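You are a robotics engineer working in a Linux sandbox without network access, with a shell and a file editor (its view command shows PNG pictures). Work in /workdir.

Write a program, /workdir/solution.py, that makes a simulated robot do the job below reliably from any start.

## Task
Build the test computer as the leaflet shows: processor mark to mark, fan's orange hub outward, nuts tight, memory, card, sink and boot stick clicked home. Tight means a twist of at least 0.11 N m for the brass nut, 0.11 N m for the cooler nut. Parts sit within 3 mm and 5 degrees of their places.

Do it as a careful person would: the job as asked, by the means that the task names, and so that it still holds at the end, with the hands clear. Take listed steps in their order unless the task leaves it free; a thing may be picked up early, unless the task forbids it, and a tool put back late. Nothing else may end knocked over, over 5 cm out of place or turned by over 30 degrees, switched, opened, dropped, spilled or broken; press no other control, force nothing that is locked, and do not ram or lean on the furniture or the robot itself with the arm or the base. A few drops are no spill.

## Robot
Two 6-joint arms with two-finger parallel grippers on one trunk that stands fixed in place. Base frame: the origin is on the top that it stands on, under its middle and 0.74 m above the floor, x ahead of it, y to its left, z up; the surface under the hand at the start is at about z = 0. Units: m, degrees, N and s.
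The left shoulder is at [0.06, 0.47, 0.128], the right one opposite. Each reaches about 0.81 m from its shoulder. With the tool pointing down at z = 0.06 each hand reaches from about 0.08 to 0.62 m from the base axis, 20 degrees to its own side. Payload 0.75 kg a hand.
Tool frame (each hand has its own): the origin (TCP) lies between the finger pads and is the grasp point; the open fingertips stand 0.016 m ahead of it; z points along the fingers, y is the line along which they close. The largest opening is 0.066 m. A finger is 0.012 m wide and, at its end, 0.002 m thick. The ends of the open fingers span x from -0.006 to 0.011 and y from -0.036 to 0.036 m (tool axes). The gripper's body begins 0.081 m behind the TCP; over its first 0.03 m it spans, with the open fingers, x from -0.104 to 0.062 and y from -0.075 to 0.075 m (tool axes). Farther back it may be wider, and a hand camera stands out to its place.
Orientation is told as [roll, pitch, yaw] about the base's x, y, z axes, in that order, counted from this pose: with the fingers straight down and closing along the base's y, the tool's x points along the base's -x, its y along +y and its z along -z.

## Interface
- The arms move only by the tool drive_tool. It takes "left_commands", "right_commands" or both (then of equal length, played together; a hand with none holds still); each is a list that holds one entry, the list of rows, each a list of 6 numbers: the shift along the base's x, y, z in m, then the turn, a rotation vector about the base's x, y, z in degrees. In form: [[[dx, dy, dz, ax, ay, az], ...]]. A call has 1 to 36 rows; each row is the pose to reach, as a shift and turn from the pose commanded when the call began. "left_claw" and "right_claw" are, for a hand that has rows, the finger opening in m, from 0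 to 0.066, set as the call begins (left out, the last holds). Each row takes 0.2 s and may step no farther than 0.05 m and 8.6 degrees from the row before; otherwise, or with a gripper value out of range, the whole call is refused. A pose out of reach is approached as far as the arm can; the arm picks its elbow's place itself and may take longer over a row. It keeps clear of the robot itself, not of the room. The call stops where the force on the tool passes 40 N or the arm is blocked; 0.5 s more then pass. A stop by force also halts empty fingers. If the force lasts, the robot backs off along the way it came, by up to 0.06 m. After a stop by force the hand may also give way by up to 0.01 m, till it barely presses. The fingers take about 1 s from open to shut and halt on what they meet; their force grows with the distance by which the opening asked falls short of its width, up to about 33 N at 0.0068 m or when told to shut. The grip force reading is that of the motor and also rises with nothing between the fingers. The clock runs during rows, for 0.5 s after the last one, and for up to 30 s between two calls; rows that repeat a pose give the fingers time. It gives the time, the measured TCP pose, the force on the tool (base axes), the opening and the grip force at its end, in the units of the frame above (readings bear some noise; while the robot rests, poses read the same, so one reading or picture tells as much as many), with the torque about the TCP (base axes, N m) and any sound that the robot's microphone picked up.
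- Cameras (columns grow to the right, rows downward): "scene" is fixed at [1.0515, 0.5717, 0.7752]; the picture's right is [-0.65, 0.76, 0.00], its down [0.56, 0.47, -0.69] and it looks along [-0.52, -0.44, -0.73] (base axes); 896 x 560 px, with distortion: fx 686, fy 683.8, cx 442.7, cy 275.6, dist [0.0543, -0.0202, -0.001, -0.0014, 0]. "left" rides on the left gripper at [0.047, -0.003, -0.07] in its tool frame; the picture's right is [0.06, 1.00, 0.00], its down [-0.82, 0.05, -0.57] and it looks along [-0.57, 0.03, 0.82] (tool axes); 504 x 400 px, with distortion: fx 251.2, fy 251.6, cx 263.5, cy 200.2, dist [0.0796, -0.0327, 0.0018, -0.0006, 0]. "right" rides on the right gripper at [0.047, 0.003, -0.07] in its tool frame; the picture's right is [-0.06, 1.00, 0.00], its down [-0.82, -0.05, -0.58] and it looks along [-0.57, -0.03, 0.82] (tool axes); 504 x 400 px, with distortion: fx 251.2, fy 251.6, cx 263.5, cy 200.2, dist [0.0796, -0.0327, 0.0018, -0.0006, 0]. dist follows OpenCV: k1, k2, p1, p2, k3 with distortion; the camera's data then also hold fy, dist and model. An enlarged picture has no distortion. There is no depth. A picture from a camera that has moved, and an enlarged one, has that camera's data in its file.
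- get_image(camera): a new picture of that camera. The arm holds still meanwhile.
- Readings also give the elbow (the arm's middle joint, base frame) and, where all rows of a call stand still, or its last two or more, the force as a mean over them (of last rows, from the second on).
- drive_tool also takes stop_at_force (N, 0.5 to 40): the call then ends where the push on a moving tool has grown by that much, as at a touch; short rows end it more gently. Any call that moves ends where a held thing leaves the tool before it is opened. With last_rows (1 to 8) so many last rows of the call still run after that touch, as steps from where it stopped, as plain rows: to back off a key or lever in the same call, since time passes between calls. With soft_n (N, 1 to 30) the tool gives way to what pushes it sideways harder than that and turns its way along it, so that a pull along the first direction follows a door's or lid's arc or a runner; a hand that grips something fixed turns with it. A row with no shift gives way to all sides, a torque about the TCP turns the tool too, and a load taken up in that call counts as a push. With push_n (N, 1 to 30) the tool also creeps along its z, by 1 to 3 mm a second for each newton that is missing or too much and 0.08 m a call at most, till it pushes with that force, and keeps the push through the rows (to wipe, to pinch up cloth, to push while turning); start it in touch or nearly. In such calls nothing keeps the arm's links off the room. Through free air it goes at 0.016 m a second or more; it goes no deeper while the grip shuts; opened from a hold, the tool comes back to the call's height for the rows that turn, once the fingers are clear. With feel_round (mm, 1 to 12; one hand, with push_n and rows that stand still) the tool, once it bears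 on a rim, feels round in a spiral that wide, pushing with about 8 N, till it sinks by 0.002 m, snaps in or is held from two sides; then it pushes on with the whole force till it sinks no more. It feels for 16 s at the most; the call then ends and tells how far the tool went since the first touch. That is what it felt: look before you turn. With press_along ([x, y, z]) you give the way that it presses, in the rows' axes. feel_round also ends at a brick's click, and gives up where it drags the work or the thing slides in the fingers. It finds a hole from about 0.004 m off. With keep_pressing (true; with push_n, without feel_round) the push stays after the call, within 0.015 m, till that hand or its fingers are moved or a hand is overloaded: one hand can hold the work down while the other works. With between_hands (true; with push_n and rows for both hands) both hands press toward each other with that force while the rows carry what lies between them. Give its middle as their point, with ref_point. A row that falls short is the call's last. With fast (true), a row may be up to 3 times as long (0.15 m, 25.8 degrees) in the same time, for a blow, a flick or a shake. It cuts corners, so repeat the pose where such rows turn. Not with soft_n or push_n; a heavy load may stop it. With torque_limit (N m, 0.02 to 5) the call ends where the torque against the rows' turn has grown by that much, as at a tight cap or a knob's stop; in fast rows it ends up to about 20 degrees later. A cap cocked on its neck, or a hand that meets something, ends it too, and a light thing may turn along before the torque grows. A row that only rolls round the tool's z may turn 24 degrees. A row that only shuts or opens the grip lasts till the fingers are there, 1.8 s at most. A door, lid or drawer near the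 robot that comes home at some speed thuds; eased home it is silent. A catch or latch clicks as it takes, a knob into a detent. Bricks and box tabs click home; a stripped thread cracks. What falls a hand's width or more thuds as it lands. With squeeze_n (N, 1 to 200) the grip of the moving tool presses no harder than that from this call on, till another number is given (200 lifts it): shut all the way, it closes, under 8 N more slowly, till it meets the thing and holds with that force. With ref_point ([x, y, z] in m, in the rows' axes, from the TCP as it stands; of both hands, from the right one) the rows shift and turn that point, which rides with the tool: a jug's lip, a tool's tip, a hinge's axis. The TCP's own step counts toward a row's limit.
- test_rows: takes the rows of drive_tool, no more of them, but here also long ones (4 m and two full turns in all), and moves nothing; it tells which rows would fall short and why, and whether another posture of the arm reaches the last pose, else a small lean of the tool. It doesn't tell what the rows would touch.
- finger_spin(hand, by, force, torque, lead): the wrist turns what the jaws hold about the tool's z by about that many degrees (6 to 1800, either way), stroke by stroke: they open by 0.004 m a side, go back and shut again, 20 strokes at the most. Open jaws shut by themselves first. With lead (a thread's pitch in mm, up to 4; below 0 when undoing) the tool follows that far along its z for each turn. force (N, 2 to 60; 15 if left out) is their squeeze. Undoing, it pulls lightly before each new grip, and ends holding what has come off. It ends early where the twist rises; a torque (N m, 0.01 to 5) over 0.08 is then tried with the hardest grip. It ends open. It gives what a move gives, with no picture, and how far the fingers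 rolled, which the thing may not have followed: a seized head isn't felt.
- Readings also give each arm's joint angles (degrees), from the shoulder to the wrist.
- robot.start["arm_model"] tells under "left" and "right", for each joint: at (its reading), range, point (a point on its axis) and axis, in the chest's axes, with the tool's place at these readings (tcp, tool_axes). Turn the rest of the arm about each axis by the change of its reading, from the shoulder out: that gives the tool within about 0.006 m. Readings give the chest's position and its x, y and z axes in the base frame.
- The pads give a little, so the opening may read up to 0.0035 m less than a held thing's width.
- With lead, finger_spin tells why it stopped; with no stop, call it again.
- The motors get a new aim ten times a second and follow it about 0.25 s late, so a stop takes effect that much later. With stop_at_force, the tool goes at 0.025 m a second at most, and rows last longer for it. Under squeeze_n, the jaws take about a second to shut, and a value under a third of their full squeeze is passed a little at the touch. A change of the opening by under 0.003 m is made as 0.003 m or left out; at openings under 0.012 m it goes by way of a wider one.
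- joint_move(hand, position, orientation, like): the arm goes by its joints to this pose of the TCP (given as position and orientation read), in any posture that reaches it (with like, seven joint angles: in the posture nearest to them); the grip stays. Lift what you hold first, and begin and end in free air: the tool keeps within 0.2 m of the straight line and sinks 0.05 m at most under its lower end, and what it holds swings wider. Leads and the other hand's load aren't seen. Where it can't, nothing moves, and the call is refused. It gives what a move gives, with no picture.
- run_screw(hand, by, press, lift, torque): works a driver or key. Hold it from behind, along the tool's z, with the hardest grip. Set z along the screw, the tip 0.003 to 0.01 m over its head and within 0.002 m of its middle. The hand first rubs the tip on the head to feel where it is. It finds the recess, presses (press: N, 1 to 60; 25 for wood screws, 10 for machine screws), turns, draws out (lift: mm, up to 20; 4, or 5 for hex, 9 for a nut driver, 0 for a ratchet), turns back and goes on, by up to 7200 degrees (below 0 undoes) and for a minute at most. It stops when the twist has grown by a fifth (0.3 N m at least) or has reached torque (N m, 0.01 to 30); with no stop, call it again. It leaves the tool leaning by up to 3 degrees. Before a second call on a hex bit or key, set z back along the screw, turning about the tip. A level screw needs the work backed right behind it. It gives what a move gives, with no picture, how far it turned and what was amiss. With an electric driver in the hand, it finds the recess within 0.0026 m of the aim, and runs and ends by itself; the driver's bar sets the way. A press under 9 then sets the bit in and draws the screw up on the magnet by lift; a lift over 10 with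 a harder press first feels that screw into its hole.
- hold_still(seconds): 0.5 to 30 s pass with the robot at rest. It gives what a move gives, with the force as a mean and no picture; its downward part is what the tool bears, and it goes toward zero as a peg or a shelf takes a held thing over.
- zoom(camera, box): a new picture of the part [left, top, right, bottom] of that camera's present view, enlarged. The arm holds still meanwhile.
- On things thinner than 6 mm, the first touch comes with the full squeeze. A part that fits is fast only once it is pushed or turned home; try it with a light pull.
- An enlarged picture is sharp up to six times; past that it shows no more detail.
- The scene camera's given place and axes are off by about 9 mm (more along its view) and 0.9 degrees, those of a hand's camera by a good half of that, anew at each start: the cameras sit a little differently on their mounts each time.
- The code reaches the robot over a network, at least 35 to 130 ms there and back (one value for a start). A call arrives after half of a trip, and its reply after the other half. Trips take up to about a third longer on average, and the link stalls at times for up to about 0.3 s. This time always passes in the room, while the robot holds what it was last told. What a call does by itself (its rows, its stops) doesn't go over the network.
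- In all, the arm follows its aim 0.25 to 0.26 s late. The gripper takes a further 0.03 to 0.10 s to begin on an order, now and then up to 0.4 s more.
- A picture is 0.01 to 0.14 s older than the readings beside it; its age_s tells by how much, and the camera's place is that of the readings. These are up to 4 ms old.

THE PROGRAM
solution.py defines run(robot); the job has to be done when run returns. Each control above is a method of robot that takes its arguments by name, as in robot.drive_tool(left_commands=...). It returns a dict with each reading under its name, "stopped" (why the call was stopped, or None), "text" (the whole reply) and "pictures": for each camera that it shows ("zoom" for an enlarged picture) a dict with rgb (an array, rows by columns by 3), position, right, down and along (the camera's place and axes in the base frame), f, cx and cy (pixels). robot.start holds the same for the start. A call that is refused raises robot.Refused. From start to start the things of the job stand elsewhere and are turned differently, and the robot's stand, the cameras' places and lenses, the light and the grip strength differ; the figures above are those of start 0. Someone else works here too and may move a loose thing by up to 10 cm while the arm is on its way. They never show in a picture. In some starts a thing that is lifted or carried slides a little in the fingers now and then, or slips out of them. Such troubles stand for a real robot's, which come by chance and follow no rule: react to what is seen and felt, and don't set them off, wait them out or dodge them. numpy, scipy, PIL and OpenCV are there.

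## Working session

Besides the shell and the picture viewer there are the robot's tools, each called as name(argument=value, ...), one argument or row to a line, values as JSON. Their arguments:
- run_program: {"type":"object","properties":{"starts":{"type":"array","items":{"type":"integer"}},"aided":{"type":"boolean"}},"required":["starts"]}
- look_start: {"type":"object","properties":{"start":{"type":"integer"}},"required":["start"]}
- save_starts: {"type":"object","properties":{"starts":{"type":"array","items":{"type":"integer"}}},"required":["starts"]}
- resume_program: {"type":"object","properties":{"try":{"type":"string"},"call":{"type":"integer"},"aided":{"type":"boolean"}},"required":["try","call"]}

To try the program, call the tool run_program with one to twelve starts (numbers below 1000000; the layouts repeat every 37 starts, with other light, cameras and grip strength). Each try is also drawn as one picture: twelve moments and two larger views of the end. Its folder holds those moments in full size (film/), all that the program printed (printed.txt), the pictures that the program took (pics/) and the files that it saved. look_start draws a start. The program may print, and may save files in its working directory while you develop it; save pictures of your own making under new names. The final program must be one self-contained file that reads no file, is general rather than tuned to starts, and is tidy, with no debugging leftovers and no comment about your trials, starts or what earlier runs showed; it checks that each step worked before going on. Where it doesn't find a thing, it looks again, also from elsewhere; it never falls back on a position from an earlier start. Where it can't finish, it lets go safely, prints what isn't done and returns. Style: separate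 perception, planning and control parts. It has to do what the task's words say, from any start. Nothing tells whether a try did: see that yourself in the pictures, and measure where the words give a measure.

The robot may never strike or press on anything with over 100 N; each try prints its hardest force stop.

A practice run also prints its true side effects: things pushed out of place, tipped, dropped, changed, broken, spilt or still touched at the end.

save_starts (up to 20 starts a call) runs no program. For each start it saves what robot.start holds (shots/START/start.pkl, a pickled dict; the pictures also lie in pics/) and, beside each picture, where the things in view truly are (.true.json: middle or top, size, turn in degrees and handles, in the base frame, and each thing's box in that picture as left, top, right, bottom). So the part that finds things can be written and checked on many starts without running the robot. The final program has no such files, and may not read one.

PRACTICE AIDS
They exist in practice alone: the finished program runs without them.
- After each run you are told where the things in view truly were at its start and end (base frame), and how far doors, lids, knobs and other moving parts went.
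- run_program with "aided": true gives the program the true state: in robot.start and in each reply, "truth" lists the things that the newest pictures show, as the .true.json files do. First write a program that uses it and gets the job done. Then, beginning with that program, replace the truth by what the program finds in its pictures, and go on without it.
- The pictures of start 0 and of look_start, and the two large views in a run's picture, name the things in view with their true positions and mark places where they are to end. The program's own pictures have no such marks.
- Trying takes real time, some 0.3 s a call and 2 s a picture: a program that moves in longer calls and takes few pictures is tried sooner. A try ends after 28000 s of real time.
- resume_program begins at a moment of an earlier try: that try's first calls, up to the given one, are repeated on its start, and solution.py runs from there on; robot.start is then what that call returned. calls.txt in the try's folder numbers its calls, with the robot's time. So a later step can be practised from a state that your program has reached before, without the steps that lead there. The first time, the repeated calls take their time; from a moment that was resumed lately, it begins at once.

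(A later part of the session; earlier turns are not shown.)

```bash
cd /workdir; cat src/b_parts.py; cat dev/src.py
```

```text
# ======================================================================================
# The kinds of part: how each may be gripped, how it may lie, and what it takes to seat it
# ======================================================================================


@dataclass
class Pinch:
    """Two opposite faces: their normal, distance, and the spots between them for the pads, best first (mm)."""
    axis: np.ndarray
    width: float
    spots: list
    sweep: float = 60

    def tools(self, inward):
        """Tool poses with their costs, leaning about the line between the pads by up to the sweep from a direction."""
        angles = [angle for angle in np.arange(-180, 180, 7.5) if abs(angle) <= self.sweep]
        for (*spot, cost), angle, side in product(self.spots, angles, (1, -1)):
            along, across = rot(self.axis * angle * DEG) @ inward, side * self.axis
            axes = np.c_[np.cross(across, along), across, along]
            yield pose(axes, np.array(spot) * MM - axes @ PAD), cost


@dataclass
class Grasps:
    """Tool poses in a part's frame, with the width gripped and a cost for each."""
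    tools: np.ndarray
    widths: np.ndarray
    costs: np.ndarray
    checked: dict = field(default_factory=dict)

    @staticmethod
    def listed(entries):
        """Grasps from a list of (tool, width, cost), without repeats."""
        found = {fingerprint(entry[0]): entry for entry in reversed(entries)}
        return Grasps(*map(np.array, zip(*found.values()))) if found else None

    def free(self, index, shape):
        """Whether the open hand keeps clear of the part itself."""
        if index not in self.checked:
            hand = hand_bodies(self.tools[index], opened(self.widths[index], 2.5 * MM))
            self.checked[index] = gap(skin(hand), [(shape, at())], MM) >= 0.15 * MM
        return self.checked[index]


@dataclass(eq=False)
class Kind:
    """Heights are in millimetres above the seat: of its mouth, of the part before it is fastened, and of letting go.
    Pinches serve while it is upright, holds when it has fallen. Of the turns that leave its outline as it is,
    alike ones give other ways to sit in the seat, twins differ in colour, and the same ones can't be told apart."""
    shape: Shape
    pinches: list
    holds: list
    mouth: float
    snug: float = 0.0
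    let_go: float = 0.0
    alike: list = field(default_factory=lambda: [at()])
    twins: list = field(default_factory=lambda: [at()])
    same: list = field(default_factory=lambda: [at()])
    clicks: bool = False
    screws: bool = False
    stands: bool = False
    focus: tuple = (0, 0, 0)
    crown: tuple = (0, 0)
    aside: tuple = (0, 0, 0)
    weight: float = 0.1
    play: float = 0.0

    @cached_property
    def middle(self):
        return (self.shape.low + self.shape.high) / 2

    @cached_property
    def size(self):
        return np.linalg.norm(self.shape.high - self.shape.low) / 2

    @cached_property
    def attitudes(self):
        """The ways in which it stands or lies steadily on a level top, as far as their outlines differ."""
        found = {}
        for tip, yaw in product((0 * X, 90 * X, -90 * X, 90 * Y, -90 * Y, 180 * X), range(0, 360, 15)):
            turned = at(yaw=yaw) @ pose(rot(tip * DEG))
            looks = (pose((turned @ a @ b @ c)[:3, :3]) for a, b, c in product(self.alike, self.twins, self.same))
            extent = np.abs(pose(rot(tip * DEG))[:3, :3]) @ (self.shape.high - self.shape.low)
            if extent[:2].min() > 0.24 * extent[2]:
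                found.setdefault(min(map(fingerprint, looks)), turned[:3, :3])
        return sorted(found.values(), key=lambda axes: -round(axes[2, 2]))

    @cached_property
    def grasps(self):
        found = []
        for pinch in self.pinches:
            inward = -Z if abs(pinch.axis[2]) < 0.5 else X
            for tool, cost in pinch.tools(inward):
                found += [(turn @ tool, pinch.width * MM, cost) for turn in self.alike]
        return Grasps.listed(found)

    def righted(self, place):
        """The most upright of the poses that can't be told from a given one."""
        return max((place @ turn for turn in self.same), key=lambda each: 10 * each[2, 2] + np.trace(each))

    def lying_grasps(self, place):
        """Grasps from above on a part that lies any way: deep enough to reach its faces, yet clear of what it lies on."""
        found = []
        for hold, turn in product(self.holds, self.alike):
            down = -(place @ turn)[2, :3]
            if abs(hold.axis @ down) > 0.8:
                continue
            floor = (self.shape.skin @ down).max()
            for tool, cost in hold.tools(unit(down - hold.axis * (hold.axis @ down))):
                lowest = (carry(tool, TIP) @ down).max() + abs(hold.axis @ down) * hold.width * MM / 2
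                for lift in max(lowest - floor + 0.8 * MM, 0) + np.array([0, 2.5 * MM]):
                    if lift * (tool[:3, 2] @ down) < 4.9 * MM and lift * abs(tool[:3, 0] @ down) < 3 * MM:
                        found.append((turn @ shift(-lift * down) @ tool, hold.width * MM, cost + 4 + lift / MM))
        return Grasps.listed(found)


def fingerprint(matrix):
    return np.round(matrix[:3] * [99.7, 99.7, 99.7, 1997]).astype(int).tobytes()


def turns(count, axis=Z, centre=(0, 0, 0)):
    return [turn_about(axis * 2 * np.pi * index / count, np.array(centre) * MM) for index in range(count)]


def grid(xs, ys, zs, middle=(0, 0), cost=0.0):
    """Spots for the pads: the worse the farther from the middle, and each level a little worse than the one before."""
    return [(x, y, z, cost + np.hypot(x - middle[0], y - middle[1]) / 15 + 0.4 * rank)
            for x, y, (rank, z) in product(xs, ys, enumerate(zs))]


def nut_kind(colour):
    return Kind(nut(colour), [Pinch(Y, 15.7, grid([0], [0], (8, 9.5, 12)))],
                [Pinch(Y, 15.7, grid([0], [0], [7.9])), Pinch(Z, 12.9, grid([0], [0], [6.45]))],
                mouth=7.2, snug=4.2, alike=turns(24), stands=True, screws=True)


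BOARD = Kind(board(), [Pinch(Y, 44.5, grid([3.4], [0], (4.8, 5.6, 6.4), (3.4, 0)), 45),
                       Pinch(X, 44.5, grid([20], [16.6], (4.8, 5.6, 6.4), (20, 0)), 45)], [], mouth=9, weight=3)
BRASS_NUT, COOLER_NUT = nut_kind(BRASS), nut_kind(GUNMETAL)
COIN = Kind(coin(), [Pinch(X, 3.2, grid([0], [0], (15, 17, 19)), 0)], [Pinch(Y, 20, grid([0], [0], [10]))],
            mouth=8.4, alike=turns(24, X, (0, 0, 10)), play=4.5)
SINK = Kind(sink(), [Pinch(X, 24, grid([0], (0, -9, 9), (9, 12))), Pinch(Y, 36, grid([0], [0], (9, 12)))],
            [Pinch(axis, width, grid([0], [0], [8.5])) for axis, width in ((X, 24), (Y, 36), (Z, 17))],
            mouth=3.5, snug=1.1, alike=turns(2), clicks=True, stands=True)
PROCESSOR = Kind(processor(), [Pinch(axis, 35, grid([0], [0], (5.6, 6.3, 7, 7.6)), 40) for axis in (X, Y)],
                 [Pinch(axis, 35, grid([0], [0], [2.3])) for axis in (X, Y)], mouth=2, twins=turns(4), stands=True)
CONTACT_FRAME = Kind(
    contact_frame(),
    [Pinch(Y, 56, grid((0, -18, 18), [0], (5, 5.8, 6.6))), Pinch(X, 56, grid([0], (0, -18, 18), (5, 5.8, 6.6))),
     Pinch(Y, 5.45, grid([0], (25.3, -25.3), (5, 5.8, 6.6))), Pinch(X, 5.45, grid((25.3, -25.3), [0], (5, 5.8, 6.6)))],
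    [Pinch(Y, 5.45, grid((0, -15, 15), (25.3, -25.3), [3.25])), Pinch(X, 5.45, grid((25.3, -25.3), (0, -15, 15), [3.25])),
     Pinch(Z, 6.5, grid((25.3, -25.3), (25.3, 0, -25.3), [3.25]) + grid([0], (25.3, -25.3), [3.25]))],
    mouth=4.7, same=[a @ b for a, b in product(turns(4), turns(2, X, (0, 0, 3.25)))], stands=True)
COOLER = Kind(cooler(), [Pinch(Y, 40, grid((0, -22, 22), [0], (92, 99)), 100)],
              [Pinch(Y, 40, grid((-28, 28), [0], (80, 95))), Pinch(X, 18.2, grid([0], (-50, 50), [9.5])),
               Pinch(X, 35.6, grid([0], (-12, 12), [4]))], mouth=10, weight=3, stands=True)
FAN = Kind(fan(), [Pinch(Y, 25, grid([0], [0], [77]) + grid((-30, 30), [0], [74]), 100)],
           [Pinch(Y, 25, grid((-35, 0, 35), [0], (75, 5)) + grid((-35, 35), [0], [40]))],
           mouth=45, let_go=10, twins=turns(2), same=turns(4, Y, (0, 0, 40)), weight=1, aside=(0, -6, 0), stands=True)
MEMORY = Kind(memory(), [Pinch(Y, 6.6, grid((0, -15, 15, -30, 30, -50, 52), [0], (29, 34)), 100)],
              [Pinch(Y, 6.6, grid((0, -25, 25, -52, 52), [0], (30, 17))), Pinch(Z, 40, grid((0, -20, 20, -40, 40), [0], [20]))],
              mouth=4.5, snug=0.7, twins=turns(2), clicks=True, weight=0.3)
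CARD_TAB = Pinch(Z, 1.6, grid([14], [111], [111.2]))
CARD = Kind(card(), [Pinch(X, 30.8, grid([14.6], (0, -20, 20, -45, 45), [92], (14.6, 0))
                           + grid([14.6], (0, -20, 20), (76, 62), (14.6, 0), 2), 100)],
            [Pinch(X, 30.8, grid([14.6], (0, -35, 35, -70, 80), (95, 22), (14.6, 0)) + grid([14.6], (-70, 80), [58], (14.6, 0)))],
            mouth=8.2, snug=1.6, clicks=True, focus=(7, 55, 55), crown=(4, 0), weight=3)
BOOT_STICK = Kind(boot_stick(), [Pinch(X, 9.1, grid([0], (0, -5, 5), (36, 41, 31, 26, 21)), 90),
                                 Pinch(Y, 18, grid([0], [0], (36, 41, 22)), 90)],
                  [Pinch(axis, width, grid([0], [0], (28, 38, 18))) for axis, width in ((X, 9.1), (Y, 18))],
                  mouth=7.6, snug=4, same=turns(2), clicks=True)
DRIVE = Kind(drive(), [Pinch(Y, 9.7, grid((0, -20, 20), [0], [88]), 100)],
             [Pinch(Y, 9.7, grid((-28, 0, 28), [0], (92, 8)) + grid((-28, 28), [0], [50]))],
             mouth=31, same=turns(2), weight=0.6)
import glob,os,sys,time,pickle,json
for f in sorted(glob.glob('/workdir/src/*.py')): exec(compile(open(f).read(),f,'exec'))
from lib import load_pic, save
np.set_printoptions(precision=2,suppress=True,linewidth=190)
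def start(n): return pickle.load(open(f'/workdir/shots/{n}/start.pkl','rb'))
def tile(ims,cols):
    h=max(i.shape[0] for i in ims); w=max(i.shape[1] for i in ims); rows=-(-len(ims)//cols)
    out=np.zeros((h*rows,w*cols,3),np.uint8)
    for k,i in enumerate(ims): out[k//cols*h:k//cols*h+i.shape[0],k%cols*w:k%cols*w+i.shape[1]]=i
    return out
def draw(v,bodies,others=[],col=(255,0,255),im=None,spacing=5):
    im=v.rgb.copy() if im is None else im
    o=outline(v,bodies,others,spacing,limit=20000)
    for p in v.project(o.points)[0]: cv2.circle(im,(int(round(p[0]*16)),int(round(p[1]*16))),8,col,-1,cv2.LINE_AA,4)
    return im
def wire(v,bodies,col=(0,255,0),im=None):
    im=v.rgb.copy() if im is None else im
    for sh,T in bodies:
        for s in sh.solids:
            p,d=v.project(carry(T,s.corners*MM))
            if d.min()>.01: cv2.polylines(im,[cv2.convexHull((p*16).astype(np.int32))],True,col,1,cv2.LINE_AA,4)
    return im
DEBUG=False; NOTED=[]; EYES=[None]; OUT=[sys.stdout]; REC=[None]
def log(*a): print(*([f'[{REC[0].n} {REC[0].t:.0f}]'] if REC[0] else []),*[np.round(x,2) if isinstance(x,(float,np.floating)) else x for x in a],file=OUT[0],flush=True)
def note(kind,*a):
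    """dev log: writes a line and, for fits, keeps an overlay"""
    if kind in('measure','fingers'):
        v,root,things,F,seen=a; cam=getattr(v.camera,'label','?'); k=len(NOTED); NOTED.append(1)
        log(f'   #{k} {cam} {getattr(root,"name","fingers")}: {"ok" if seen else "NO"} s={F.support:.2f} n={F.count} z={F.surprise:.1f}',np.round(F.step[:3]/MM,1),np.round(F.step[3:]/DEG,1))
        if things and REC[0]:
            keep=v.pose; v.pose=inverse(F.change)@keep
            im=draw(v,[t.body for t in things],[(s,inverse(F.change)@T) for s,T in EYES[0].occluders(v,things)],spacing=6); v.pose=keep
            cv2.imwrite(f'ov/{k:03d}.jpg',im[...,::-1],[1,85])
    else: log(kind,*a)
class TimeUp(BaseException): pass
class Rec:
    cap=1e9
    def __init__(s,robot):
        s.r=robot; s.start=robot.start; s.Refused=robot.Refused; s.n=0; s.t=robot.start['t']; REC[0]=s; OUT[0]=open('log.txt','w'); os.makedirs('ov',exist_ok=True)
        s.f=open('log.pkl','wb'); pickle.dump(('start',{},robot.start),s.f); s.snap=None
    def __getattr__(s,n):
        def f(**k):
            if s.t>s.cap: raise TimeUp()
            S=s.snap() if s.snap and n=='zoom' else None
            r=getattr(s.r,n)(**k); s.n+=1; s.t=r.get('t',s.t); rr=dict(r); rr['pictures']={c:{**p,'rgb':cv2.imencode('.jpg',p['rgb'],[1,95])[1]} for c,p in (r.get('pictures') or {}).items()}; rr['snap']=S
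            pickle.dump((n,k,rr),s.f); s.f.flush()
            if r.get('stopped'): log('   STOPPED',r['stopped'])
            extra=[l for l in r['text'].split('\n') if not l.startswith(('t:','left_','right_','chest','left joints','right joints'))]
            if extra and n not in('zoom','get_image'): log('   TEXT',' | '.join(extra)[:300])
            return r
        return f
def loadlog(run,decode=True):
    L=[]
    with open(f'/workdir/runs/{run}/log.pkl','rb') as f:
        try:
            while 1: L.append(pickle.load(f))
        except EOFError: pass
    if len(L)==1: L=L[0]
    for n,k,r in L[1:]:
        for p in r['pictures'].values():
            if decode: p['rgb']=cv2.imdecode(p['rgb'],1)
    return L
def ovs(run,ks,cols=3,name='ov'):
    ims=[cv2.imread(f'/workdir/runs/{run}/ov/{k:03d}.jpg')[...,::-1] for k in ks]
    ims=[np.ascontiguousarray(i[:,130:-130] if i.shape[1]>600 else cv2.resize(i,(636,500),interpolation=cv2.INTER_CUBIC)) for i in ims]
    for i,k in zip(ims,ks): cv2.putText(i,str(k),(5,20),0,.7,(255,255,0),2)
    save(tile(ims,cols),name)
def label(w,eyes):
    w.scene.label='scene'; EYES[0]=eyes
    for h,a in w.arms.items(): a.camera.label=h
def dump(w,hands,name='state.pkl'):
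    """picklable snapshot of the estimate"""
    idx={id(n):i for i,n in enumerate(w.estimate.nodes)}
    S=dict(cov=w.estimate.covariance.copy(),nodes=[{k:(idx.get(id(v)) if k=='parent' else v) for k,v in vars(n).items() if k in('parent','local','joints','offsets','known','moved','haunts')} for n in w.estimate.nodes],
           hands={x.name:{k:v for k,v in vars(x).items() if k in('learnt','unsure','load','held_width','command','exact')} for x in hands.values()},open={h:a.opening for h,a in w.arms.items()},mount={h:a.mount for h,a in w.arms.items()})
    if name: pickle.dump(S,open(name,'wb'))
    return pickle.loads(pickle.dumps(S))
def restore(w,hands,S):
    w.estimate.covariance=S['cov'].copy()
    for n,d in zip(w.estimate.nodes,S['nodes']):
        for k,v in d.items(): setattr(n,k,(None if v is None else w.estimate.nodes[v]) if k=='parent' else v)
        if 'joints' in d: n.place(n.joints)
    for x in hands.values(): vars(x).update(S['hands'][x.name])
    for h,a in w.arms.items(): a.opening=S['open'][h]; a.mount=S.get('mount',{}).get(h,a.mount)

def from_truth(w,n):
    """dev only: put scattered parts where the saved truth has them"""
    T=json.load(open(f'/workdir/shots/{n%37}/pics/000_scene.true.json'))['things']; F=next(t for t in T if t['name']=='test frame')
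    lay=inverse(at(F['centre'][0]*1e3,F['centre'][1]*1e3,0,F['yaw']-90))
    for nm,parts in(('cooler fan',[w.fan]),('tower cooler',[w.cooler]),('chipset sink',[w.sink]),('brass nut',w.brass_nuts),('cooler nut',w.cooler_nuts)):
        for t,p in zip([t for t in T if t['name']==nm],parts):
            P=lay@at(t['centre'][0]*1e3,t['centre'][1]*1e3,t['foot_top_z'][0]*1e3,0 if 'nut' in nm else t['yaw']-90)
            if np.linalg.norm(P[:2,3]-p.local[:2,3])>.008 and nm!='tower cooler' or np.linalg.norm(P[:2,3]-p.local[:2,3])>.02: p.local=P; p.moved=True; w.estimate.loosen(p,spread((1.5,1.5,.3),(.3,.3,1)))
def begin(robot):
    """dev: wrap the robot"""
    robot=Rec(robot); n=int(os.getcwd().split('start')[-1])
    J=Job(robot,first_look(robot)); label(J.world,J.eyes); robot.snap=lambda:dump(J.world,J.skills.hands,None)
    return robot,n,J
def dd(a,b): return np.round(np.r_[difference(a,b)]/np.repeat([MM,DEG],3),1)

def sabotage(J,part,height,side=(0,0),tilt=(0,0)):
    """dev: let a part fall once, shortly after it is taken, to exercise the recovery"""
    S=J.skills; real=S.take; done=[]
    def take(p,stance):
        real(p,stance)
        if (p is part or p.name==part) and not done:
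            done.append(1); hand=S.hands[stance.arm]
            T=shift(np.r_[side,height-30]*MM)@turn_about(np.r_[tilt,0]*DEG,p.middle)@hand.tool
            if height>30: hand.slide(raised((height-30)*MM)(hand.tool))
            hand.slide(T); log('DROP',p.name,dd(at(),p.pose))
            hand.play([hand.command],hand.held_width+(0.012 if any(tilt) else 0.005)); hand.play([hand.command],0)
    S.take=take
def drive_steps(robot,n,J,steps,go_on=True):
    import traceback,resource
    try:
        try: J.survey()
        except Exception as e: log('FAILED survey',traceback.format_exc()[-900:]); print('survey',repr(e)); return
        for i in steps:
            log('=====',i,J.steps[i].title)
            try: J.carry_out(J.steps[i])
            except Exception as e:
                log('FAILED',traceback.format_exc()[-900:]); print(i,repr(e))
                try: J.finish()
                except Exception: log('FAILED finish',traceback.format_exc()[-700:]); return
                if i==0: return
        log('===== end'); J.finish()
    except TimeUp: log('TIME UP'); print('time up')
    finally: log('RSS',resource.getrusage(0).ru_maxrss//1024,'cpu',time.process_time())

def offline(run,i=None,decode=False):
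    """dev: a Job in the state of a logged zoom call"""
    L=loadlog(run,decode) if isinstance(run,str) else run
    class R: start=L[0][2]
    J=Job(R,R.start); label(J.world,J.eyes)
    if i is not None:
        while L[i][2].get('snap') is None: i+=1
        restore(J.world,J.skills.hands,L[i][2]['snap'])
    return L,J,J.world
def logged_view(L,w,i):
    n,k,r=L[i]; p=dict(r['pictures']['zoom'])
    if p['rgb'].ndim<3: p['rgb']=cv2.imdecode(p['rgb'],1)
    return View(p,w.scene if k['camera']=='scene' else w.arms[k['camera']].camera)
def raws(run,idx,cols=3,name='t',size=(504,396)):
    L=loadlog(run,False) if isinstance(run,str) else run; ims=[]
    for i in idx:
        p=L[i][2]['pictures'].get('zoom')
        if p is None: continue
        im=cv2.imdecode(p['rgb'],1)
        if im.shape[1]>600: im=im[:,90:-90]
        im=cv2.resize(im,size); cv2.putText(im,str(i),(5,20),0,.7,(255,255,0),2); ims.append(im)
    save(tile(ims,cols),name)
```

```bash
cd /workdir; sed -n 1,420p src/g_planning.py
```

```text
# ======================================================================================
# Planning: which hand takes a part how, and by which way the arm goes
# ======================================================================================

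USABLE_STRETCH = 0.597
TAKING, LEAVING = 3 * MM, 2.5 * MM
BOARD_SPOTS = ((-54, 25, 0), (-54, -5, 0), (-54, 55, 0), (-54, 80, 0), (60, 12, 0), (-10, -66, 0), (-15, 60, 0))
PEDESTALS = ((5, 101.8, 31), (-12, 101.8, 31), (22, 101.8, 31))
PULLS = np.array([[-30, -21, 0], [-31, 17, 0]]) * MM
ASIDE_XS, ASIDE_YS = (-230, -175, -60, 40), (170, 300, 400, 500)
PLATE_SPOTS = ((-25, 125, 12), (-70, 135, 12), (-20, 105, 12))


class Trouble(Exception):
    """A step didn't work out."""


class NoRoute(Trouble):
    """No grasp brings a part from where it is to its seat."""


def posture_cost(arm, tools):
    """How awkward tool poses are for an arm; infinite where it can't take them."""
    joints, stretch = arm.joints_for(tools)
    cost = 0.09 / np.maximum(FULL_STRETCH + 0.005 - stretch, 0.001) + 0.5 * (joints[..., 3] / (90 * DEG)) ** 2
    cost += (np.maximum(38 * DEG - joints[..., 4], 0) / (12 * DEG)) ** 2 + 0.3 * (joints[..., 5] / (150 * DEG)) ** 4
    return np.where((stretch < USABLE_STRETCH) & ((joints > JOINT_LOW) & (joints < JOINT_HIGH)).all(axis=-1), cost, np.inf)


def lean_cost(tools):
    """Hands and cameras that look straight down work best."""
    sight = 0.82 * tools[..., 2, 2] - 0.57 * tools[..., 2, 0]
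    lean, slant = (np.arccos(np.clip(-cosine, -1, 1)) for cosine in (tools[..., 2, 2], sight))
    return (lean / (30 * DEG)) ** 2 + 0.5 * (slant / (60 * DEG)) ** 2


def closeness_cost(bodies, obstacles, least, ample):
    free = gap(skin(bodies), obstacles, ample)
    if free < max(0.5 * least - 1.2 * MM, -0.2 * MM):
        return np.inf
    return 2 * ((ample - free) / (ample - least)) ** 2 + 2 * max(least - free, 0) / MM


def hand_cost(tool, opening, obstacles, leeway=0.0):
    """How cramped a hand is among obstacles, if the fingertips want some more leeway; infinite where it touches one."""
    bodies = hand_bodies(tool, opening)
    cost = closeness_cost(bodies[2:], obstacles, 2 * MM, 12 * MM)
    return cost if cost == np.inf else cost + 0.5 * closeness_cost(bodies[:2], obstacles, 0.3 * MM + leeway, 2.5 * MM + leeway)


def repeat_cost(arm, tools):
    """Tool poses like those that an arm has tried in vain are shunned, the more so the oftener it has."""
    count = sum((np.linalg.norm(tools[..., :3, 3] - tried[:3, 3], axis=-1) < 8 * MM)
                & (np.abs(tools[..., :3, 1] @ tried[:3, 1]) > 0.94) for tried in arm.tried)
    return np.maximum(2 * count - 1, 0) ** 2


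def link_cost(arm, tool, obstacles):
    """How close an arm's links come to the obstacles other than the first, which is the table."""
    return closeness_cost(list(zip(LINKS, arm.links_at(arm.joints_for(tool)[0]))), obstacles[1:], 10 * MM, 30 * MM)


@dataclass
class Stance:
    """An arm with a grasp on a part that stands at a place."""
    arm: Arm
    grasp: np.ndarray
    width: float
    place: np.ndarray
    cost: float

    @property
    def tool(self):
        return self.place @ self.grasp


def roomy_opening(world, part, stance, tools=None):
    """A comfortable opening for fingers in a stance, or as near to it as the things round them allow."""
    obstacles = world.obstacles([part]) + [(part.shape, stance.place)]
    for margin in np.array([7, 5.5, 4]) * MM:
        opening = opened(stance.width, margin + 2.5 * MM)
        hands = [body for tool in ([stance.tool] if tools is None else tools)
                 for height in (0, 0.012) for body in hand_bodies(raised(height)(tool), opening)]
        if gap(skin(hands), obstacles, MM) > 0.15 * MM:
            return opened(stance.width, margin)
    return opened(stance.width, TAKING)


def pivot_cost(kind, places, tools):
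    """How hard a part's weight tries to swing it about the line between the pads."""
    lever = places[..., :3, :3] @ kind.middle + places[..., :3, 3] - tools[..., :3, :3] @ PAD - tools[..., :3, 3]
    return (kind.weight * (np.cross(lever, Z) * tools[..., :3, 1]).sum(axis=-1) / 0.03) ** 2


class Access:
    """What each of some grasps costs one arm, at the best of some places of the part and through moves from there."""

    def __init__(self, arm, kind, grasps, places, moves, obstacles, margin):
        self.arm, self.kind, self.grasps, self.places = arm, kind, grasps, np.array(places)
        self.obstacles, self.margin, self.known = obstacles, margin, {}
        self.tools = np.array([[move(place) @ grasps.tools for move in moves] for place in places])
        self.rough = posture_cost(arm, self.tools).max(axis=1) + lean_cost(self.tools[:, 0])
        self.rough += pivot_cost(kind, self.places[:, None], self.tools[:, 0]) + grasps.costs / 2
        self.rough += repeat_cost(arm, self.tools[:, 0])
        self.leeway = 1.6 * MM if kind.screws and margin == TAKING else 0.0

    @property
    def least(self):
        return self.rough.min(axis=0)

    def only(self, place):
        result = copy(self)
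        result.places, result.tools, result.rough = (each[[place]] for each in (self.places, self.tools, self.rough))
        return result

    def crowding(self, place, index):
        tools = self.tools[place, :, index]
        key = fingerprint(tools[0])
            opening = opened(self.grasps.widths[index], self.margin)
            cost = 0.0 if self.grasps.free(index, self.kind.shape) else np.inf
            for tool in tools:
                cost = cost if cost == np.inf else max(cost, hand_cost(tool, opening, self.obstacles, self.leeway))
            if cost < np.inf:
                shut = hand_bodies(tools[0], self.grasps.widths[index])[:2]
                cost = max(cost, 0.5 * closeness_cost(shut, self.obstacles, 0.3 * MM, 2.5 * MM))
                cost += link_cost(self.arm, tools[0], self.obstacles)
            self.known[key] = cost

    def stance(self, index):
        best, cost = 0, np.inf
        for place in np.argsort(self.rough[:, index]):
            if self.rough[place, index] >= cost:
                break
            total = self.rough[place, index] + self.crowding(place, index)
            if total < cost:
                best, cost = place, total
        return Stance(self.arm, self.grasps.tools[index], self.grasps.widths[index], self.places[best], cost)


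class Anyhow:
    """Stands in for an Access where an arm only holds a part for a while, so that its grasp has to suit no place."""

    def __init__(self, arm, kind, obstacles):
        self.arm, self.kind, self.grasps, self.obstacles = arm, kind, kind.grasps, obstacles
        self.least = kind.grasps.costs / 2

    def stance(self, index):
        cost = self.least[index] if self.grasps.free(index, self.kind.shape) else np.inf
        return Stance(self.arm, self.grasps.tools[index], self.grasps.widths[index], None, cost)


@dataclass
class Route:
    """A part's way to its seat: stances for taking and leaving it in turn. Hands may meet in the air."""
    stances: list
    extra: float = 0.0
    in_air: bool = False

    @property
    def cost(self):
        return sum(stance.cost for stance in self.stances) + self.extra


NO_ROUTE = Route([], 60.0)


def cheaper(*routes):
    return min(routes, key=lambda route: route.cost)


def direct_route(take, leave, best):
    """One grasp that serves at both ends, if that beats the best route so far."""
    first = take.least
    bounds = first + leave.least
    for rank, index in enumerate(np.argsort(bounds)):
        if bounds[index] >= best.cost * (0.92 - rank / 1500 if best.stances else 1):
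            break
        end = leave.stance(index)
        if end.cost + first[index] < best.cost:
            best = cheaper(best, Route([take.stance(index), end]))
    return best


def set_down_route(take, drop, lift, leave, best, extra=3.0):
    """The part is set down at one of the places that drop and lift share, and taken anew."""
    second = (lift.rough + leave.least).min(axis=1)
    bounds = (take.least + drop.rough).min(axis=1) + second + extra
    for rank, place in enumerate(np.argsort(bounds)[:30]):
        if bounds[place] >= (0.85 - 0.02 * rank * bool(best.stances)) * best.cost:
            break
        there = direct_route(take, drop.only(place), Route([], best.cost - second[place] - extra))
        if there.stances:
            onward = direct_route(lift.only(place), leave, Route([], best.cost - there.cost - extra))
            if onward.stances:
                best = Route(there.stances + onward.stances, extra)
    return best


def backed(tool, distance):
    return tool @ shift(-Z * distance)


def clash_cost(shape, giving, taking, room=TAKING):
    """How close two hands come to each other as one takes a part over and the other draws back."""
    cost = 0.0
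    for backs in ((0, 0), (0, 0.018), (0.018, 0), (0, 0.04), (0.04, 0)):
        first, second = (hand_bodies(backed(stance.grasp, back), opened(stance.width, margin))
                         for stance, back, margin in zip((giving, taking), backs, (LEAVING, room)))
        if gap(skin(first + second, 2), [(shape, at())], MM) < MM:
            return np.inf
        cost = max(cost, closeness_cost(first[2:], second, 7 * MM, 20 * MM) + closeness_cost(first[:2], second, 3 * MM, 10 * MM))
        if cost == np.inf:
            break
    return cost


def meeting_opening(shape, giving, taking):
    """The widest opening of the taking hand that brings the hands hardly closer to each other."""
    least = clash_cost(shape, giving, taking)
    margins = (margin for margin in np.array([9, 7, 5]) * MM if clash_cost(shape, giving, taking, margin) < least + 1)
    return opened(taking.width, next(margins, TAKING))


def meeting(world, kind, giving, taking, obstacles):
    """Stances of the two hands at the best place in the air for passing a part."""
    across = unit(giving.grasp[:3, 2] - taking.grasp[:3, 2])
    middle = (giving.grasp[:3, 3] + taking.grasp[:3, 3]) / 2
    ahead = -Y * giving.arm.side
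    lined = Rotation.align_vectors([ahead], [across])[0].as_matrix()
    turns = [rot(Z * yaw * DEG) @ rot(X * tip * DEG) @ rot(ahead * roll * DEG) @ lined
             for yaw, tip, roll in product((-20, 0, 20), (-25, 0, 25), range(0, 360, 20))]
    spots = list(product((0.34, 0.42), (-0.08, 0, 0.08), (0.23, 0.29)))
    places = world.stand.pose @ np.array([shift(spot) @ pose(turn) @ shift(-middle) for spot in spots for turn in turns])
    costs = np.zeros((2, len(places)))
    for cost, stance in zip(costs, (giving, taking)):
        tools = places @ stance.grasp
        cost += np.maximum(posture_cost(stance.arm, tools), posture_cost(stance.arm, backed(tools, 0.05)))
        cost += 0.05 * lean_cost(tools) + pivot_cost(kind, places, tools)
    for index in np.argsort(costs.sum(axis=0))[:25]:
        if costs[:, index].sum() == np.inf:
            break
        pair = [Stance(stance.arm, stance.grasp, stance.width, places[index], cost)
                for stance, cost in zip((giving, taking), costs[:, index])]
        left, right = (stance.arm.bodies(stance.arm.joints_for(stance.tool)[0]) for stance in pair)
        moving = skin(left + right + [(kind.shape, places[index])], 3)
        if min(gap(moving, obstacles, 0.03), gap(skin(left[-2:], 2), right, 0.03), gap(skin(right[-2:], 2), left, 0.03)) >= 0.03:
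            return pair
    return None


def air_route(world, take, leave, best, extra=3.0):
    """The part passes from one hand to the other in the air."""
    def apart(point):
        ends = [access.grasps.tools[:, :3] @ np.r_[point, 1] for access in (take, leave)]
        return np.linalg.norm(ends[0][:, None] - ends[1][None], axis=2)

    palms = apart(-0.1 * Z)
    crossed = np.abs(take.grasps.tools[:, :3, 1] @ leave.grasps.tools[:, :3, 1].T) < 0.2
    crossed &= take.grasps.tools[:, :3, 2] @ leave.grasps.tools[:, :3, 2].T < -0.5
    extras = extra + (np.maximum(0.16 - palms, 0) / 0.03) ** 2
    extras = np.where((palms > 0.1) & (crossed | (apart(PAD) > 0.009)), extras, np.inf)
    least, stances, effort = (take.least, leave.least), ({}, {}), 0
    bounds = least[0][:, None] + least[1][None] + extras + 3
    while bounds.min() < best.cost - 0.5 and effort < (400 if best.stances else 1500):
        pair = np.unravel_index(bounds.argmin(), bounds.shape)
        fresh = [side for side in (0, 1) if pair[side] not in stances[side]]
        if fresh:
            side, index = fresh[0], pair[fresh[0]]
            stances[side][index] = (take, leave)[side].stance(index)
            (bounds, bounds.T)[side][index] += stances[side][index].cost - least[side][index]
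            effort += 0.2
            continue
        bounds[pair], giving, taking = np.inf, stances[0][pair[0]], stances[1][pair[1]]
        route = Route([giving, taking], extras[pair] + clash_cost(take.kind.shape, giving, taking), True)
        effort += 1
        if route.cost + 3 < best.cost - 0.5:
            meet = meeting(world, take.kind, giving, taking, leave.obstacles)
            effort += 15
            if meet:
                route.stances[1:1] = meet
                best = cheaper(best, route)
    return best


def relay_route(world, take, leave):
    """The other hand holds the part for a while, so that the first one can take it anew."""
    helper = Anyhow(world.other(take.arm), take.kind, leave.obstacles)
    for _ in range(4):
        onward = air_route(world, helper, leave, NO_ROUTE)
        if not onward.stances:
            break
        unlike = np.abs(helper.grasps.tools - onward.stances[0].grasp)
        chosen = copy(helper)
        chosen.least = np.where(unlike.max(axis=(1, 2)) == 0, helper.least, np.inf)
        there = air_route(world, take, chosen, NO_ROUTE)
        if there.stances:
            return Route(there.stances + onward.stances[1:], there.extra + onward.extra, True)
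        helper.least = np.where((unlike[:, :3, 3].max(axis=1) < 6 * MM) & (unlike.max(axis=(1, 2)) < 0.4), np.inf, helper.least)
    return NO_ROUTE


def stands_firm(relief, shape, place):
    """Whether a shape is borne on all sides of its middle, even if it is set down a little off."""
    foot = shape.skin[shape.skin[:, 2] < 0.3 * MM] @ place[:3, :3].T
    reaches = foot @ np.array([rot(Z * turn * DEG)[0] for turn in range(0, 360, 30)]).T
    borne = [relief.under(place[:3, 3] + foot + 3 * MM * slip) > place[2, 3] - MM for slip in (X, -X, Y, -Y)]
    return all(each.any() and reaches[each].max(axis=0).min() > 3.5 * MM for each in borne)


def parking_places(world, part, obstacles):
    """Free places on the board and on the frame's plate where a part may stand for a while; for the card, on its end."""
    if part.kind is CARD:
        on_end = pose(rot(X * 90 * DEG), -Z * part.shape.low[1]) @ shift(-part.kind.middle * [1, 0, 1])
        places = [at(x, y, TRAY_FLOOR, yaw) @ on_end for x, y, yaw in product((-20, 30, 80), (-260, -320, -380), range(0, 360, 30))]
        return [place for place in places if gap(carry(place, part.shape.skin) + 9 * MM * Z, obstacles, 8 * MM) >= 8 * MM]
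    bases = [world.frame.pose @ at(*spot) for spot in PLATE_SPOTS]
    if world.board.parent is world.frame:
        spots = BOARD_SPOTS + (PEDESTALS if part.shape.high[2] < 0.02 else ())
        spots += tuple(product((-45, -10, 55), (-66, -35, 20, 50, 68), [0])) if part.kind.screws else ()
        bases += [world.board.pose @ at(*spot) for spot in spots]
    if world.cooler.parent is world.board and part.kind.screws:
        bases.append(world.cooler.pose @ at(z=106.1))
    places = [base @ at(yaw=yaw) for base in bases for yaw in np.arange(0, 360 / len(part.kind.alike), 15)]
    points, relief = part.shape.skin[::len(part.shape.skin) // 500 + 1], Relief(obstacles, BENCH_LOW, BENCH_HIGH)
    return [place for place in places if gap(carry(place, points) + 2.5 * MM * Z, obstacles, 2.4 * MM) >= 2.4 * MM
            and stands_firm(relief, part.shape, place)]


def held_grasp(world, part):
    return Grasps(inverse(part.local)[None], np.array([world.holder(part).opening + MM]), np.zeros(1), {0: True})


def takings(world, part, grasps, obstacles):
    """Each arm's access to a part where it lies. The fingers may cant one that has play in its holder."""
    cants = (0, -part.kind.play, part.kind.play) if part.kind.play and not part.moved else (0,)
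    places = [part.pose @ turn_about(Y * cant * DEG, 3.5 * MM * Z) for cant in cants]
    takes = [Access(arm, part.kind, grasps, places, [raised(0), raised(0.03)], obstacles, TAKING) for arm in world.arms.values()]
    for take in takes:
        take.rough[1:] += 2
    return takes


def plan_route(world, part, seat):
    """The easiest way to bring a part from where it lies, or from the hand that has it, to its seat."""
    kind, obstacles, holder = part.kind, world.obstacles(world.family(part)), world.holder(part)
    parking = cache(lambda: parking_places(world, part, obstacles) if kind.stands or kind is CARD else [])

    def leaving(arm, grasps):
        moves = [raised(kind.let_go * MM), raised((kind.mouth + 10) * MM)]
        return Access(arm, kind, grasps, [seat.pose @ turn for turn in kind.alike], moves, obstacles, LEAVING)

    def better(best, takes):
        for take in takes:
            best = direct_route(take, leaves[take.arm] if take.grasps is kind.grasps else leaving(take.arm, take.grasps), best)
        for take, leave in sorted(product(takes, leaves.values()), key=lambda pair: pair[0].least.min() + pair[1].least.min()):
            least = take.least.min() + leave.least.min()
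            if least + 7 < best.cost and parking():
                drop = Access(take.arm, kind, take.grasps, parking(), [raised(0)], obstacles, LEAVING)
                lift = Access(leave.arm, kind, leave.grasps, parking(), [raised(0)], obstacles, TAKING)
                best = set_down_route(take, drop, lift, leave, best)
            if take.arm is not leave.arm and least + 9 < best.cost:
                best = air_route(world, take, leave, best, 6.0 if kind.stands else 3.0)
        return best

    leaves = {arm: leaving(arm, kind.grasps) for arm in world.arms.values()}
    if holder:
        takes = [Access(holder, kind, held_grasp(world, part), [part.pose], [raised(0)], [], 0)]
        takes[0].rough[:] = 0
    else:
        takes = takings(world, part, kind.grasps, obstacles)
    best = better(NO_ROUTE, takes)
    lying = not holder and part.moved and best.cost > 25 and kind.lying_grasps(part.pose)
    if lying:
        takes = takings(world, part, lying, obstacles) + takes
        best = better(best, takes[:2])
    for take in takes:
        if best.cost > 45 and take.least.min() + leaves[take.arm].least.min() < 30:
            best = cheaper(best, relay_route(world, take, leaves[take.arm]))
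    if not best.stances:
        raise NoRoute(f"no way to bring the {part.name} to its place")
    return best


def plan_stroke(world, nut, seat):
    """The best long clockwise stroke about a seated nut: the stance where it starts, and its angle."""
    step, count = 7.5, 48
    every, obstacles = nut.kind.grasps, world.obstacles([nut])
    chosen = (every.tools[:, 1, 1] > 0.999) & (every.costs < 0.5)
    grasps = Grasps(every.tools[chosen], every.widths[chosen], every.costs[chosen])
    places = [seat.pose @ at(yaw=-step * index) for index in range(count)]
    runs = (np.arange(count)[:, None] + np.arange(25)) % count

    def best_run(costs, jumps):
        worst = np.maximum.accumulate(np.maximum(costs[runs[:, 1:]], costs[:, None]) + jumps[runs[:, :-1]], axis=1)
        scores = worst + 330 / (step * np.arange(1, 25))
        first, length = np.unravel_index(scores.argmin(), scores.shape)
        return scores.min(), first, step * (length + 1) * DEG

    options = []
    for arm in world.arms.values():
        access = Access(arm, nut.kind, grasps, places, [raised(0)], obstacles, LEAVING)
        joints = arm.joints_for(access.tools[:, 0])[0]
        jumps = np.where(np.abs(np.roll(joints, -1, axis=0) - joints).max(axis=2) > 25 * DEG, np.inf, 0)
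        options += [(best_run(access.rough[:, index], jumps[:, index])[0], access, index, jumps[:, index])
                    for index in range(len(grasps.tools))]
    best, angle = Stance(None, None, 0, None, np.inf), 0
    for bound, access, index, jumps in sorted(options, key=lambda option: option[0]):
        if bound >= best.cost:
            break
        costs = [cost + access.crowding(place, index) if cost < best.cost else np.inf
                 for place, cost in enumerate(access.rough[:, index])]
        score, first, length = best_run(np.array(costs), jumps)
        if score < best.cost:
            best, angle = Stance(access.arm, grasps.tools[index], grasps.widths[index], places[first], score), length
    if best.arm is None:
        raise Trouble(f"no room to turn the {nut.name}")
    return best, angle
```

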